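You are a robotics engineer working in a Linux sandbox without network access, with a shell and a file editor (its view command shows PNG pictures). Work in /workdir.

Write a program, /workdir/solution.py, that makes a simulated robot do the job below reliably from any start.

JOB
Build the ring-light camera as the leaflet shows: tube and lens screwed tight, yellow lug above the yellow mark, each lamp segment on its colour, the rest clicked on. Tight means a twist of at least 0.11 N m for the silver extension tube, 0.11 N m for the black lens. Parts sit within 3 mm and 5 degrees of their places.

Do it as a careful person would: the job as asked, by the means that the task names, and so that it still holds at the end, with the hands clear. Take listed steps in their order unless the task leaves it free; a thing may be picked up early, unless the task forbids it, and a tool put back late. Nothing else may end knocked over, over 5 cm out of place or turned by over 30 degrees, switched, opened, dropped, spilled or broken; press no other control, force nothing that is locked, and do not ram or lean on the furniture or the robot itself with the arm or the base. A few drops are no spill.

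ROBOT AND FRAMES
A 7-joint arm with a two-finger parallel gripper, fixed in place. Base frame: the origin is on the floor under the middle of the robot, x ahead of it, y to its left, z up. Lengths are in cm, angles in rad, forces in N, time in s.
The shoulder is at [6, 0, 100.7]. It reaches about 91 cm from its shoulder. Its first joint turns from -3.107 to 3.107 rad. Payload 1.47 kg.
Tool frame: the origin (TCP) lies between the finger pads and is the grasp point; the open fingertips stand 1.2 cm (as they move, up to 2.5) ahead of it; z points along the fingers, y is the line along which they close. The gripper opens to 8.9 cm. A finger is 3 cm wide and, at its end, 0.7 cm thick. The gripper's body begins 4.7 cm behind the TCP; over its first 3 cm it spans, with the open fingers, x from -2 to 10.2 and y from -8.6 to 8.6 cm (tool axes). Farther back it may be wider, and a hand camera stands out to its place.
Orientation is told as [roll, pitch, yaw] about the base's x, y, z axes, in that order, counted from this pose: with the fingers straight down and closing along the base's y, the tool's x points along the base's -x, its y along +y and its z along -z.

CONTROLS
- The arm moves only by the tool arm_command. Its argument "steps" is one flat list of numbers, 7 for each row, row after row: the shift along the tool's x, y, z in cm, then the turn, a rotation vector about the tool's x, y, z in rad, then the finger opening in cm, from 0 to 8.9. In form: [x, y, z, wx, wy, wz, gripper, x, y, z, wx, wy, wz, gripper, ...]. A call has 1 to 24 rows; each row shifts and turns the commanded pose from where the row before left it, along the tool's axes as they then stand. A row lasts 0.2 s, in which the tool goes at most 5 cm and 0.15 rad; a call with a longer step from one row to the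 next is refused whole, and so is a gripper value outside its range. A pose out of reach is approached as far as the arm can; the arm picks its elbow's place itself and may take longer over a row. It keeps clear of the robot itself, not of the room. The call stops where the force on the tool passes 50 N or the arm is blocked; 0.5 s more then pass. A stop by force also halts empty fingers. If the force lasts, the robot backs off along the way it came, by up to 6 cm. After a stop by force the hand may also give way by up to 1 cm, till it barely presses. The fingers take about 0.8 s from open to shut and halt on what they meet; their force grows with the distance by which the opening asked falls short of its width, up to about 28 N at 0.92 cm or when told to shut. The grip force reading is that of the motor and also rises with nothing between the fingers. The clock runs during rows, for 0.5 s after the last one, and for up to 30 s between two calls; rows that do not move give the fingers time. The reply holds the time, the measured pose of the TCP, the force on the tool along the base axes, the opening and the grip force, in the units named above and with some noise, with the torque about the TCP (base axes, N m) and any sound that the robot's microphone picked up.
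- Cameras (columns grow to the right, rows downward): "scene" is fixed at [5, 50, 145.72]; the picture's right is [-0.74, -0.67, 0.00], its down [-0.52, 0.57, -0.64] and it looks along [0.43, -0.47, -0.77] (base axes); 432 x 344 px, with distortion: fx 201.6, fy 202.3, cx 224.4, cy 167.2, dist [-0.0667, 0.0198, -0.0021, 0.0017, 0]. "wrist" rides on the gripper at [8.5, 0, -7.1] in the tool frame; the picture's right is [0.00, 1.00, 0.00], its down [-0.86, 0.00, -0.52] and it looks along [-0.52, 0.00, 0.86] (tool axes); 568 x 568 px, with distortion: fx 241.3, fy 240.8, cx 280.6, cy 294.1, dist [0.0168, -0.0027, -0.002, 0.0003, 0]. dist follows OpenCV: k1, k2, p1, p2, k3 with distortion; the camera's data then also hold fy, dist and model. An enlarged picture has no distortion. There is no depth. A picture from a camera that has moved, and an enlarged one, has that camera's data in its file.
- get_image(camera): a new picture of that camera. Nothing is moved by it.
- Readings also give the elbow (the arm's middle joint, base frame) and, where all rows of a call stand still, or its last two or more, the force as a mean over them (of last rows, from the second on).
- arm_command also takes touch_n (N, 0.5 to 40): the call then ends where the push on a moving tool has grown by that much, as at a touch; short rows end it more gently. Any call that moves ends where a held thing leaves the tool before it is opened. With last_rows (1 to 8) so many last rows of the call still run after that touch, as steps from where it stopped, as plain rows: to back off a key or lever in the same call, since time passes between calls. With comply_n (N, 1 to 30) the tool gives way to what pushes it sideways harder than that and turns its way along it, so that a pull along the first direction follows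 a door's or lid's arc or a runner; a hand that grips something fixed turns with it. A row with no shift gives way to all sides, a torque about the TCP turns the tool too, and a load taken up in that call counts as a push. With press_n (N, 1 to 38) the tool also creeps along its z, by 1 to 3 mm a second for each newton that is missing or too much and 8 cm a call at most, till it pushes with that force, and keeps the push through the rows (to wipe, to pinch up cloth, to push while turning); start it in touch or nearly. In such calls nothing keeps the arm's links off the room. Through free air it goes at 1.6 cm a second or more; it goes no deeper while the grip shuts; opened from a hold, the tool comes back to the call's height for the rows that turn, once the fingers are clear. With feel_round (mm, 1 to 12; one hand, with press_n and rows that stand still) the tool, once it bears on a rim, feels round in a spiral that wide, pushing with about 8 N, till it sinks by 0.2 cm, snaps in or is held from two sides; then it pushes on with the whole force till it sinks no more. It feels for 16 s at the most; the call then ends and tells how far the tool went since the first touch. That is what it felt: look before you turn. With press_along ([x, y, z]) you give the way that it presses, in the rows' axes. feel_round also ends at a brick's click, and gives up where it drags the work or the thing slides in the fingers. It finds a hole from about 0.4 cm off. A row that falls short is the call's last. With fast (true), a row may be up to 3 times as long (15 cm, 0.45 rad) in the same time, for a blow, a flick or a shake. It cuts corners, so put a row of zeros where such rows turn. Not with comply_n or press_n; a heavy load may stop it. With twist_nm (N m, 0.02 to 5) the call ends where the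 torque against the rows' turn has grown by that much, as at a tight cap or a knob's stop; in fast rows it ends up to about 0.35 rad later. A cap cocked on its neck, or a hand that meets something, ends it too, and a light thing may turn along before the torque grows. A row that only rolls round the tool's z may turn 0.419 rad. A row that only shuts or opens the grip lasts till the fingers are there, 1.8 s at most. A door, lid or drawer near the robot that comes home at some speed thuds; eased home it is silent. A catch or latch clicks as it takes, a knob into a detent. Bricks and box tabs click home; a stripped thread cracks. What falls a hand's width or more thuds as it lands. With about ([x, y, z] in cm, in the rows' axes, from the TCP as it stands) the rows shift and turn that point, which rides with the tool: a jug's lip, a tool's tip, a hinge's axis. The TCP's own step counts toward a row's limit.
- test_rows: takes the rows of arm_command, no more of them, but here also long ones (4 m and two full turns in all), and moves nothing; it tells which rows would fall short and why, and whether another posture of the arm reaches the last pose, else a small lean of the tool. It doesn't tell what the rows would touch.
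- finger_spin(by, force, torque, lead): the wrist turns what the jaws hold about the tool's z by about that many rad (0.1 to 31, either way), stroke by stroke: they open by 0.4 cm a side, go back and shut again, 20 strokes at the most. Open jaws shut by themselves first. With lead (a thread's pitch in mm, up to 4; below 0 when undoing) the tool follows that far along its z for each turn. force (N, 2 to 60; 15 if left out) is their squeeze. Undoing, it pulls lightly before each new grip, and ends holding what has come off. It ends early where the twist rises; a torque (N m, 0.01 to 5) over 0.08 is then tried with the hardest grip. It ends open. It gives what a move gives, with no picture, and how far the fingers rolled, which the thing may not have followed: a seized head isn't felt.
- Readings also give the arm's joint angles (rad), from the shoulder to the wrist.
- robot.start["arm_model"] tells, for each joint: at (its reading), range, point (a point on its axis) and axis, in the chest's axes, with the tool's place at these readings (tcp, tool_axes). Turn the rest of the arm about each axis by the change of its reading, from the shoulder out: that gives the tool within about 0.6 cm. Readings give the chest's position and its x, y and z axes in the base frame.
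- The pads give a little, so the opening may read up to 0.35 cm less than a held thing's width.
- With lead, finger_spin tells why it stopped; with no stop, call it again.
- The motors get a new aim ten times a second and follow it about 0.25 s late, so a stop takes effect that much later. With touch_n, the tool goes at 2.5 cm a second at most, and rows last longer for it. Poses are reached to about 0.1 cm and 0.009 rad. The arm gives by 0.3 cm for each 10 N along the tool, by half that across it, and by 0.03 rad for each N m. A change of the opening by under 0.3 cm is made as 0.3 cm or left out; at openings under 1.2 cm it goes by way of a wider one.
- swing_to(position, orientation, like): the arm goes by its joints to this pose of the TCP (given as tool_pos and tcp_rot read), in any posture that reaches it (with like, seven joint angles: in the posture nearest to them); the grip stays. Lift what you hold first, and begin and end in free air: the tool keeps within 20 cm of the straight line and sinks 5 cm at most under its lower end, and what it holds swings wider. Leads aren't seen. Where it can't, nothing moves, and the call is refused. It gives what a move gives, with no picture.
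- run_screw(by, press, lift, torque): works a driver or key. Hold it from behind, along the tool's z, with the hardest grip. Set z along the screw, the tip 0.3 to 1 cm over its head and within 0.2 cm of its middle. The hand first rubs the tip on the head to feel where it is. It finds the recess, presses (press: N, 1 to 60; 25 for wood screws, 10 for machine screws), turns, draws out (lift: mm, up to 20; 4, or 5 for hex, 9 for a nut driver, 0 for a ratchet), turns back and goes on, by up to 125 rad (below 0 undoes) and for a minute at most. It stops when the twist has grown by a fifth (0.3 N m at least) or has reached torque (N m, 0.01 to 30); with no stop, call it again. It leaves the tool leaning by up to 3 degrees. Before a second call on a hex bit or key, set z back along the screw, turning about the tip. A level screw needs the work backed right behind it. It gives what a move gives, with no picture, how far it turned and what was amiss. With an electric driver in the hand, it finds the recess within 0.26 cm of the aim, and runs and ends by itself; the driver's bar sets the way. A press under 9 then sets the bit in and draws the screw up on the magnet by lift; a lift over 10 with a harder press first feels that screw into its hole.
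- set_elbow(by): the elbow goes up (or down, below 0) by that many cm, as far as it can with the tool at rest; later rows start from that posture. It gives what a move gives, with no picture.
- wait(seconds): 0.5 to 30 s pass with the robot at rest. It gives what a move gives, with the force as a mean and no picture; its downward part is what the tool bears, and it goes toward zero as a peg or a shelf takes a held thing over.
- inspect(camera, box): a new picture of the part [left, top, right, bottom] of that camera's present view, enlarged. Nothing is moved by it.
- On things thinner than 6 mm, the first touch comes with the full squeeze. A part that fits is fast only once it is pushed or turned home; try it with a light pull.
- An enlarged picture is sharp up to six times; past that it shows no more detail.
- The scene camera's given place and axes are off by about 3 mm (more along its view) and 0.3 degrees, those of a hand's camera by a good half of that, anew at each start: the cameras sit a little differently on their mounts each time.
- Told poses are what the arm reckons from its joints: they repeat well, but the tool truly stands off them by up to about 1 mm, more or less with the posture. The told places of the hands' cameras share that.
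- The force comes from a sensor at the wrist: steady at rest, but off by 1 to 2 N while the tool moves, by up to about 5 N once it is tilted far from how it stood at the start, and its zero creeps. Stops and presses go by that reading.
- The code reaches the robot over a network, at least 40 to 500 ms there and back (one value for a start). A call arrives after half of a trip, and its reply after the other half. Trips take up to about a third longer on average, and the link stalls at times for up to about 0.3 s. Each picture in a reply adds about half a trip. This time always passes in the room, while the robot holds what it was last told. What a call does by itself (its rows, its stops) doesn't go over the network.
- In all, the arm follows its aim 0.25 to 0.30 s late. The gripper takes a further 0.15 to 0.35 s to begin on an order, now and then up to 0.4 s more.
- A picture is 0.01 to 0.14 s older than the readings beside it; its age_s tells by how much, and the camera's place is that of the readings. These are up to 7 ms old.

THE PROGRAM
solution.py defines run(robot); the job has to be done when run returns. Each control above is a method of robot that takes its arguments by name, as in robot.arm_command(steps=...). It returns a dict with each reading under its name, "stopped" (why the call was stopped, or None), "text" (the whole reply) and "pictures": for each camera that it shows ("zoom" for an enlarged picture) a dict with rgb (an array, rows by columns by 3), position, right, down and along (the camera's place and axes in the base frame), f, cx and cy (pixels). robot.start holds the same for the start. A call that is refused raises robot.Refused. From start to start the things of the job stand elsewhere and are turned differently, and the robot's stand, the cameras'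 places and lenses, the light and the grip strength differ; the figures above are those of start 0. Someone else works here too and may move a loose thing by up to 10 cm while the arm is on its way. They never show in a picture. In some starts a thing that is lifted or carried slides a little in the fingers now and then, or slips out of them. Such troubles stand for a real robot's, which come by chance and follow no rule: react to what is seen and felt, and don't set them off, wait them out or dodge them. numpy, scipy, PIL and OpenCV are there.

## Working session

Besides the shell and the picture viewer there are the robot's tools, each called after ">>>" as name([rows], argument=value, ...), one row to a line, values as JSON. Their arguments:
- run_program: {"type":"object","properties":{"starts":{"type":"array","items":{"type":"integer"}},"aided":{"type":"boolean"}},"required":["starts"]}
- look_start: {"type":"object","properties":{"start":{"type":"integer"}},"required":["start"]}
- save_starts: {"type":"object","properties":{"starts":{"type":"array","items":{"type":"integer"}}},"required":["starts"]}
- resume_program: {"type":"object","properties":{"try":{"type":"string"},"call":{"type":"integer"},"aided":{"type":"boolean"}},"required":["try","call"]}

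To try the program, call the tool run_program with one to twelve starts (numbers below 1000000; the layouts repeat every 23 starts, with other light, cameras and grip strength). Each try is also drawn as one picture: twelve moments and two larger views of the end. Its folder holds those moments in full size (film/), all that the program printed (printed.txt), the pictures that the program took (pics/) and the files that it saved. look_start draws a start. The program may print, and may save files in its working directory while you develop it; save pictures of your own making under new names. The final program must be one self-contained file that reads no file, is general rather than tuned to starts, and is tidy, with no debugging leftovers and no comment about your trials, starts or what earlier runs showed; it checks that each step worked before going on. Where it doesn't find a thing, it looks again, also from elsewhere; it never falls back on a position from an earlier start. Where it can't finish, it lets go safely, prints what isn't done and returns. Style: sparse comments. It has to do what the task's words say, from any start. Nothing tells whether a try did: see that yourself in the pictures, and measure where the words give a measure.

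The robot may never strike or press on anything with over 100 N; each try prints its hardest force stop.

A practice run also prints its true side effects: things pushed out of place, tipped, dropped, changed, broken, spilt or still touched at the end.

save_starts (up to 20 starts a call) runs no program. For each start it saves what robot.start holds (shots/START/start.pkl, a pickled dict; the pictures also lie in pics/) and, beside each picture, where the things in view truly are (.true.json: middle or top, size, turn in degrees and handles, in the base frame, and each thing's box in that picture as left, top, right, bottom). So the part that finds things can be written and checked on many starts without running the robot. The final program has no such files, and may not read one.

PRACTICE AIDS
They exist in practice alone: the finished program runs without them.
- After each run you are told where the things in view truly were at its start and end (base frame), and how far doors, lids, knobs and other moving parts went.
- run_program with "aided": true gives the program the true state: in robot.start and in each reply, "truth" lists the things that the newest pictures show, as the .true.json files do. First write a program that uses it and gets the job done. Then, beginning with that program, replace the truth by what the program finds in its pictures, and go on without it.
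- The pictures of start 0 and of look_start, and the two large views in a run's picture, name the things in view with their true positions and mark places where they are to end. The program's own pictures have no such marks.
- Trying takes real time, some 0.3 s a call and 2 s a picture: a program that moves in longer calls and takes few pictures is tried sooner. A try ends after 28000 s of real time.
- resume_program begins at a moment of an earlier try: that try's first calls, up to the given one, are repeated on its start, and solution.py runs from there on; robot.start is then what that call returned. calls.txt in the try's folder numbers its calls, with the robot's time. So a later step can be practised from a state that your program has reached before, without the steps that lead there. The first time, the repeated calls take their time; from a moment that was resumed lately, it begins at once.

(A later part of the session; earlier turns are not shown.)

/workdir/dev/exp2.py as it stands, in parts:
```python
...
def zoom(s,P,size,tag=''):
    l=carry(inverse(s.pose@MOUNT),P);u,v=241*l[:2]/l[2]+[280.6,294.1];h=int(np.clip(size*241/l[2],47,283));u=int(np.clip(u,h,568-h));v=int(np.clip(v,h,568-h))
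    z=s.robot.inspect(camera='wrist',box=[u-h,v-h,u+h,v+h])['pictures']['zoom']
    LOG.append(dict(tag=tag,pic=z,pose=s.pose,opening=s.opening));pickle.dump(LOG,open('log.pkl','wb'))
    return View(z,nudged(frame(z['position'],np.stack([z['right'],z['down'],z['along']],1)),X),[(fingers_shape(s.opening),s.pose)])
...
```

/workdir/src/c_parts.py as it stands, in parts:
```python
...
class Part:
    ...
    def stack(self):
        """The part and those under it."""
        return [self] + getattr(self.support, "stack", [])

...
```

View /workdir/runs/055_start109/film.png

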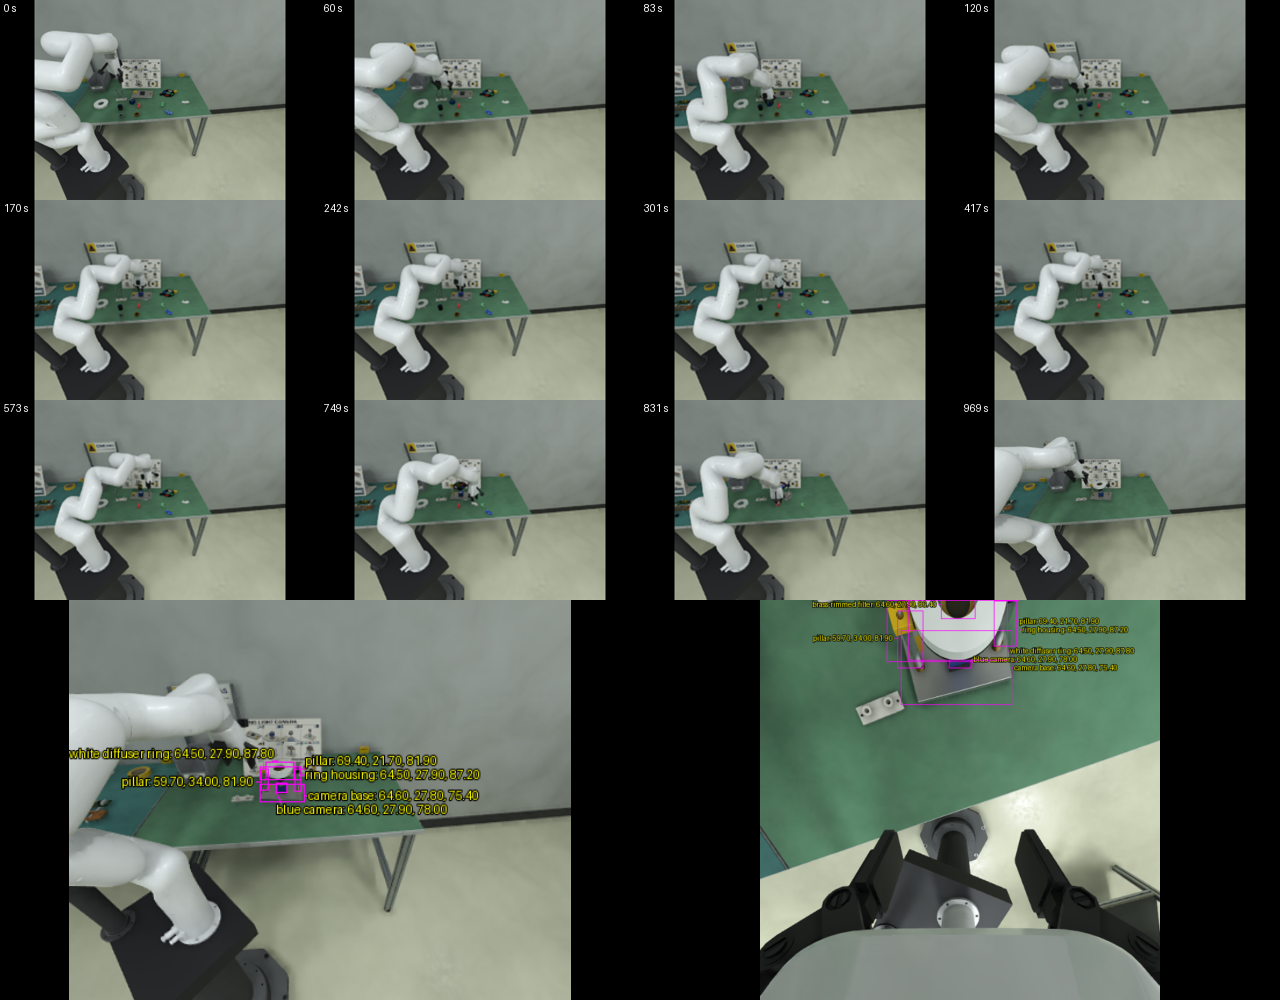

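```bash
cd /workdir/runs; grep -l "tightened to 0.[3-9]" */log.txt */printed.txt; echo; echo cracks:; grep -il "crack" */log.txt */printed.txt; echo; grep -ho "HEARD [a-z ]*" */log.txt | sort | uniq -c; for f in $(grep -l "tightened to 0.[4-9]" 04*/log.txt 05*/log.txt | tail -3); do echo == $f; grep -B11 -A2 "tightened to 0.[4-9]" $f | cut -c1-150; done; echo == 99; grep -n " 5[0-9]\] op" 054_start99/log.txt | head; grep -B4 -A8 -m1 " 5[0-9]\] op" 054_start99/log.txt | cut -c1-150
```

```text
025_start46/log.txt
025_start47/log.txt
025_start48/log.txt
025_start52/log.txt
025_start53/log.txt
025_start55/log.txt
025_start57/log.txt
034_start66/log.txt
041_start52/log.txt
041_start65/log.txt
045_start72/log.txt
046_start89/printed.txt
046_start93/printed.txt
055_start109/printed.txt

cracks:

     63 HEARD pop 
    292 HEARD snap 
     19 HEARD thud 
== 041_start52/log.txt
 186  300.0    screw.roll.swing [59.55 27.75 83.04] W [ 0  0  0  5 -1 -1] op 3.2 q7 -0.18  
 187  301.3    screw.roll.swing [59.56 27.74 83.03] W [-1  0  2  0  2  0] op 3.2 q7 0.22  
 188  302.6    screw.roll.swing [59.59 27.73 83.01] W [ 3  0  0 -1  0  0] op 3.2 q7 0.62  
 189  303.9    screw.roll.swing [59.59 27.72 83.  ] W [-1 -2  1  3 -4  1] op 3.2 q7 1.02  
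 190  305.2    screw.roll.swing [59.57 27.7  83.  ] W [ 0 -1  0  2  2  1] op 3.2 q7 1.41  
 191  306.5    screw.roll.swing [59.56 27.69 82.99] W [-1  0  2 -5  3 15] op 3.2 q7 1.80  
 192  307.9    screw.tighten.fingers [59.56 27.69 82.99] W [ 0  0  3 -3  3 16] op 3.2 q7 1.80  
 193  309.1    fit.screw.tighten [59.55 27.69 82.99] W [ 0  0  3 -1  1 17] op 3.2 q7 1.83  
 194  310.4    fit.screw.tighten [59.55 27.7  82.99] W [ 0 -1  3  0  3 53] op 3.2 q7 1.85  
 195  311.8    screw.tighten.bear [59.56 27.71 82.99] W [-2 -1  0 -1  2  9] op 3.2 q7 1.84  
 196  313.3    fit.screw.fingers [59.69 27.73 83.11] W [-1  0  0  0  3  0] op 4.32 q7 1.84  
 196  313.3 PRINT extension tube: tightened to 0.53 N m
 197  314.5    screw.withdraw.rise [59.62 27.73 85.14] W [ 0  0  0  1  3 -1] op 4.32 q7 1.84  
 198  315.5    screw.withdraw.glide [59.63 27.8  87.02] W [0 0 0 1 0 0] op 4.32 q7 1.84  
== 041_start65/log.txt
 170  261.3    screw.roll.swing [ 68.63 -14.94  83.01] W [-2  0  2  0  3  2] op 3.26 q7 -0.16  
 171  262.5    screw.roll.swing [ 68.63 -14.93  83.  ] W [ 3 -1  0  0 -1  3] op 3.26 q7 0.24  
 172  263.8    screw.roll.swing [ 68.64 -14.94  82.99] W [-3 -1  3 -5  2  2] op 3.26 q7 0.63  
 173  265.0    screw.roll.swing [ 68.62 -14.95  82.99] W [ 0  0  0 -7  1  2] op 3.26 q7 1.03  
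 174  266.3    screw.roll.swing [ 68.6  -14.96  82.98] W [ 0  0  0 -6  5  4] op 3.26 q7 1.42  
 175  268.1    screw.roll.swing [ 68.6  -14.91  82.98] W [ 0  0  0 -4  1  2] op 3.26 q7 1.82  
 176  269.3    screw.roll.swing [ 68.63 -14.89  82.95] W [ 0  0  0 -2  1 16] op 3.2 q7 2.20  
 177  270.5    screw.tighten.fingers [ 68.63 -14.89  82.95] W [ 0  0  0  0 -1  4] op 3.2 q7 2.20  
 178  271.7    fit.screw.tighten [ 68.63 -14.89  82.95] W [ 0  0  0 -1 -1 59] op 3.2 q7 2.21  
 179  273.1    screw.tighten.bear [ 68.64 -14.89  82.95] W [ 0  0  0  1 -1  7] op 3.2 q7 2.21  
 180  274.5    fit.screw.fingers [ 68.64 -14.89  82.95] W [ 0  0  0 -2 -1  1] op 4.32 q7 2.21  
 180  274.5 PRINT extension tube: tightened to 0.58 N m
 181  275.7    screw.withdraw.rise [ 68.56 -14.87  84.98] W [ 0  0  0 -3  1  1] op 4.32 q7 2.21  
 182  276.7    screw.withdraw.glide [ 68.63 -14.94  86.92] W [ 0  0  0 -4  0  0] op 4.32 q7 2.21  
== 045_start72/log.txt
 157  299.8    screw.roll.swing [52.38  4.18 83.01] W [0 0 0 0 3 0] op 3.26 q7 -0.20  
 158  301.4    screw.roll.swing [52.38  4.17 83.  ] W [-1 -2  3 -4  1  2] op 3.26 q7 0.19  
 159  302.9    screw.roll.swing [52.38  4.15 83.  ] W [ 0  0  0  2 -1 -1] op 3.26 q7 0.59  
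 160  304.6    screw.roll.swing [52.37  4.14 82.99] W [ 0  0  0  2 -1  1] op 3.26 q7 0.97  
 161  306.2    screw.roll.swing [52.36  4.13 82.99] W [-1  0  3 -5  1  1] op 3.26 q7 1.36  
 162  307.8    screw.roll.swing [52.35  4.18 82.98] W [0 1 0 1 1 2] op 3.2 q7 1.77  
 163  309.4    screw.roll.swing [52.38  4.2  82.98] W [ 0  0  0  3 -3 15] op 3.26 q7 2.18  
 164  310.9    screw.tighten.fingers [52.38  4.2  82.98] W [ 2  0  0  4 -2  5] op 3.26 q7 2.18  
 165  312.5    fit.screw.tighten [52.38  4.2  82.98] W [ 2  0  0 -1 -3 40] op 3.26 q7 2.20  
 166  314.2    screw.tighten.bear [52.38  4.19 82.98] W [0 0 0 1 2 6] op 3.26 q7 2.20  
 167  315.9    fit.screw.fingers [52.38  4.2  82.98] W [0 0 0 1 0 0] op 4.28 q7 2.20  
 167  315.9 PRINT extension tube: tightened to 0.40 N m
 168  317.4    screw.withdraw.rise [52.39  4.17 85.  ] W [-1  0  0  3 -4  0] op 4.28 q7 2.24  
 169  318.5    screw.withdraw.glide [52.41  4.22 87.  ] W [ 0  0  0  1 -1 -1] op 4.28 q7 2.27  
== 99
81:  84  137.3    <module>.draw_base_near.bear [63.3  28.08 78.51] W [ 2  1  0 35 10 52] op 4.56 q7 -0.41  
  80  125.9    draw_base_near.grasp.glide [70.45 33.45 80.1 ] W [ 0  0  0 -7 -2  0] op 6.08 q7 -0.34  
  81  127.5    draw_base_near.grasp.glide [70.36 33.3  78.47] W [ 0  0  0 -2  2  1] op 6.08 q7 -0.34  
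  82  129.7    draw_base_near.grasp.fingers [70.34 33.27 78.42] W [  0   0   0 -10   8  -1] op 4.56 q7 -0.35  
  83  135.1    _run_code.<module>.draw_base_near [63.31 28.09 78.48] W [ 13  10   0   9 -23 -19] op 4.56 q7 -0.41  
  84  137.3    <module>.draw_base_near.bear [63.3  28.08 78.51] W [ 2  1  0 35 10 52] op 4.56 q7 -0.41  
  85  138.7    draw_base_near.release.fingers [63.35 28.12 78.83] W [ 0  0 -2 -3  1  1] op 5.85 q7 -0.40  
  86  139.9    draw_base_near.withdraw.rise [63.31 28.08 80.85] W [ 0  0  0 -1  1  1] op 5.85 q7 -0.39  
  87  140.8    draw_base_near.withdraw.glide [63.32 28.08 81.25] W [ 0  0  0 -4  3  1] op 5.85 q7 -0.39  
  88  142.1    glance.travel.swing [55.81 24.26 94.97] W [-1  0  0 -4 -6  1] op 5.85 q7 0.00  
  89  142.9    _ll._l.look [55.82 24.21 94.95] W [ 0  0  0 -1  4  3] op 5.85 q7 -0.00  
  90  142.9 ## glance ['base@64.6,29.3,-46', 'diffuser@47.1,39.1,0', 'camera@57.1,17.5,30', 'white lamp segment@50.8,23.5,59', 'blue lamp segment@72.0
  91  146.1    draw_base_near.grasp.fingers [55.82 24.21 94.95] W [0 0 0 0 1 3] op 6.16 q7 -0.00  
  92  147.8    grasp.travel.swing [64.62 29.32 82.83] W [-1  0  0  1 -9  0] op 6.16 q7 -0.30  
```

```bash
cd /workdir; cat runs/055_start109/pics/681_zoom.json; cat > dev/vc.py <<'E'
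import glob,json,re,cv2,numpy as np
H={108:(58.4,13.9,151),109:(64.5,27.9,128),110:(66.3,21.4,-35),111:(68.7,-15,-99),112:(58.7,22.5,-139),113:(52.5,.7,-90),114:(59.1,36.3,-47),115:(56.8,19.3,-35),116:(26.1,32,-148),117:(57.1,35.8,38),118:(52.3,4.2,-83),119:(56.3,30,128)}
def rect(p,h,z):
    j=json.load(open(p[:-4]+'.json'));im=cv2.imread(p);a=np.radians(h[2])
    u,v=np.meshgrid(np.linspace(-10,10,160),np.linspace(7.5,-7.5,120))
    P=np.stack([h[0]+u*np.cos(a)-v*np.sin(a),h[1]+u*np.sin(a)+v*np.cos(a),u*0+z],-1)-j['position']
    d=P@j['along'];x=P@j['right']/d*j['f']+j['cx'];y=P@j['down']/d*j['f']+j['cy']
    cover=((x>=0)&(y>=0)&(x<im.shape[1])&(y<im.shape[0])&(d>0)).mean()
    return cv2.remap(cv2.GaussianBlur(im,(0,0),.8),x.astype('f4'),y.astype('f4'),1),cover,np.hypot(*(np.array(j['position'][:2])-h[:2]))
rows=[]
for s,h in H.items():
    ps=sorted(glob.glob(f'/workdir/runs/055_start{s}/pics/*zoom.png'));n=[int(p.split('/')[-1][:3]) for p in ps]
    k=max(i for i in range(4,len(n)) if n[i]-n[i-4]==8)
    R=[rect(p,h,87.0) for p in ps[:k]]
    def lug(r):
        c=np.r_[r[52:68,6:14],r[52:68,146:154]].reshape(-1,3).astype(float);return ((c[:,2]>1.8*c[:,0]+20)&(c[:,1]>1.5*c[:,0])).mean()
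    e=min(i for i,(r,c,_) in enumerate(R) if c>.9 and lug(r)>.3 and r[22:28,76:84].mean()<60)
    B=[rect(p,h,75.3) for p in ps[:22]];b=min((i for i in range(22) if B[i][1]>.9),key=lambda i:B[i][2]-i)
    rows.append(np.hstack([B[b][0],R[e][0],rect(ps[k],h,87.8)[0],np.full((120,10,3),255,'u1')]))
cv2.imwrite('/tmp/a.png',np.vstack([np.hstack(rows[i:i+3]) for i in range(0,12,3)]))
E
python dev/vc.py
```

```text
{"position": [72.29, 31.53, 101.27], "right": [0.4301, -0.9028, -0.0014], "down": [-0.7728, -0.3689, 0.5165], "along": [-0.4668, -0.2211, -0.8563], "f": 452.7, "cx": 285.1, "cy": 284.9, "age_s": 0.072}
```

View /tmp/a.png

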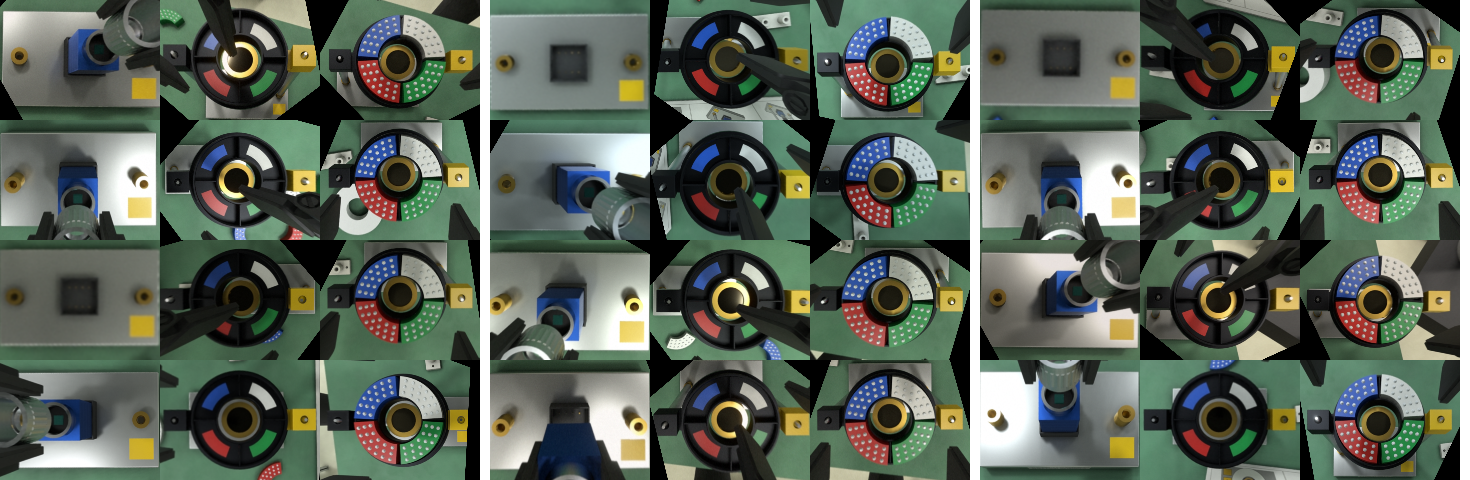

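```bash
cd /workdir; cmp solution.py runs/055_start119/solution.py && echo same; grep -n "#" solution.py | cut -c1-150; echo; grep -n -i "trial\|start [0-9]\|earlier run\|practice\|todo\|pickle\|imwrite\|truth" solution.py; grep -n "print(" solution.py
```

```text
same
14:# ---------------------------------------------------------------- geometry (cm, rad)
81:# ---------------------------------------------------------------- shapes
195:# ---------------------------------------------------------------- the kit; a part's origin is the middle of its foot
249:# Where the fingers close, where the camera's side points, the band of heights that the pads cover,
250:# and whether the part can be fitted from this grip.
253:# How a part rests on the bench: its paints from above, their height, the turn after which they repeat, its grips,
254:# and its attitudes, in ranks from the best to the worst.
367:# ---------------------------------------------------------------- pictures
373:# Ranges of red less green and of blue less green (as shares of the brightness), and of the brightness.
523:# ---------------------------------------------------------------- finding parts by their paints
572:# ---------------------------------------------------------------- fitting edges
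695:# ---------------------------------------------------------------- the arm
910:# ---------------------------------------------------------------- keeping clear
1216:# ---------------------------------------------------------------- looking for parts and moving them
1218:# Bearing (degrees), distance and lean (degrees) of the hand.
1460:# ---------------------------------------------------------------- the job
1465:# A part, its seat on the support, how it is fastened, how far over the seat its foot meets the rim and comes to rest,
1466:# and the opening with which the fingertips bear on its top.

1651:                print(f"{step.part.name}: tightened to {(twist - arm.load[5]) / 100:.2f} N m")
1737:                print(f"{what}: {setback}")
1747:            print(f"{step.part.name}: fitted")
1767:            print(f"Stopped: {reason}.")
1769:    print(f"Not done: {', '.join(left)}." if left else "The ring-light camera is built.")
```

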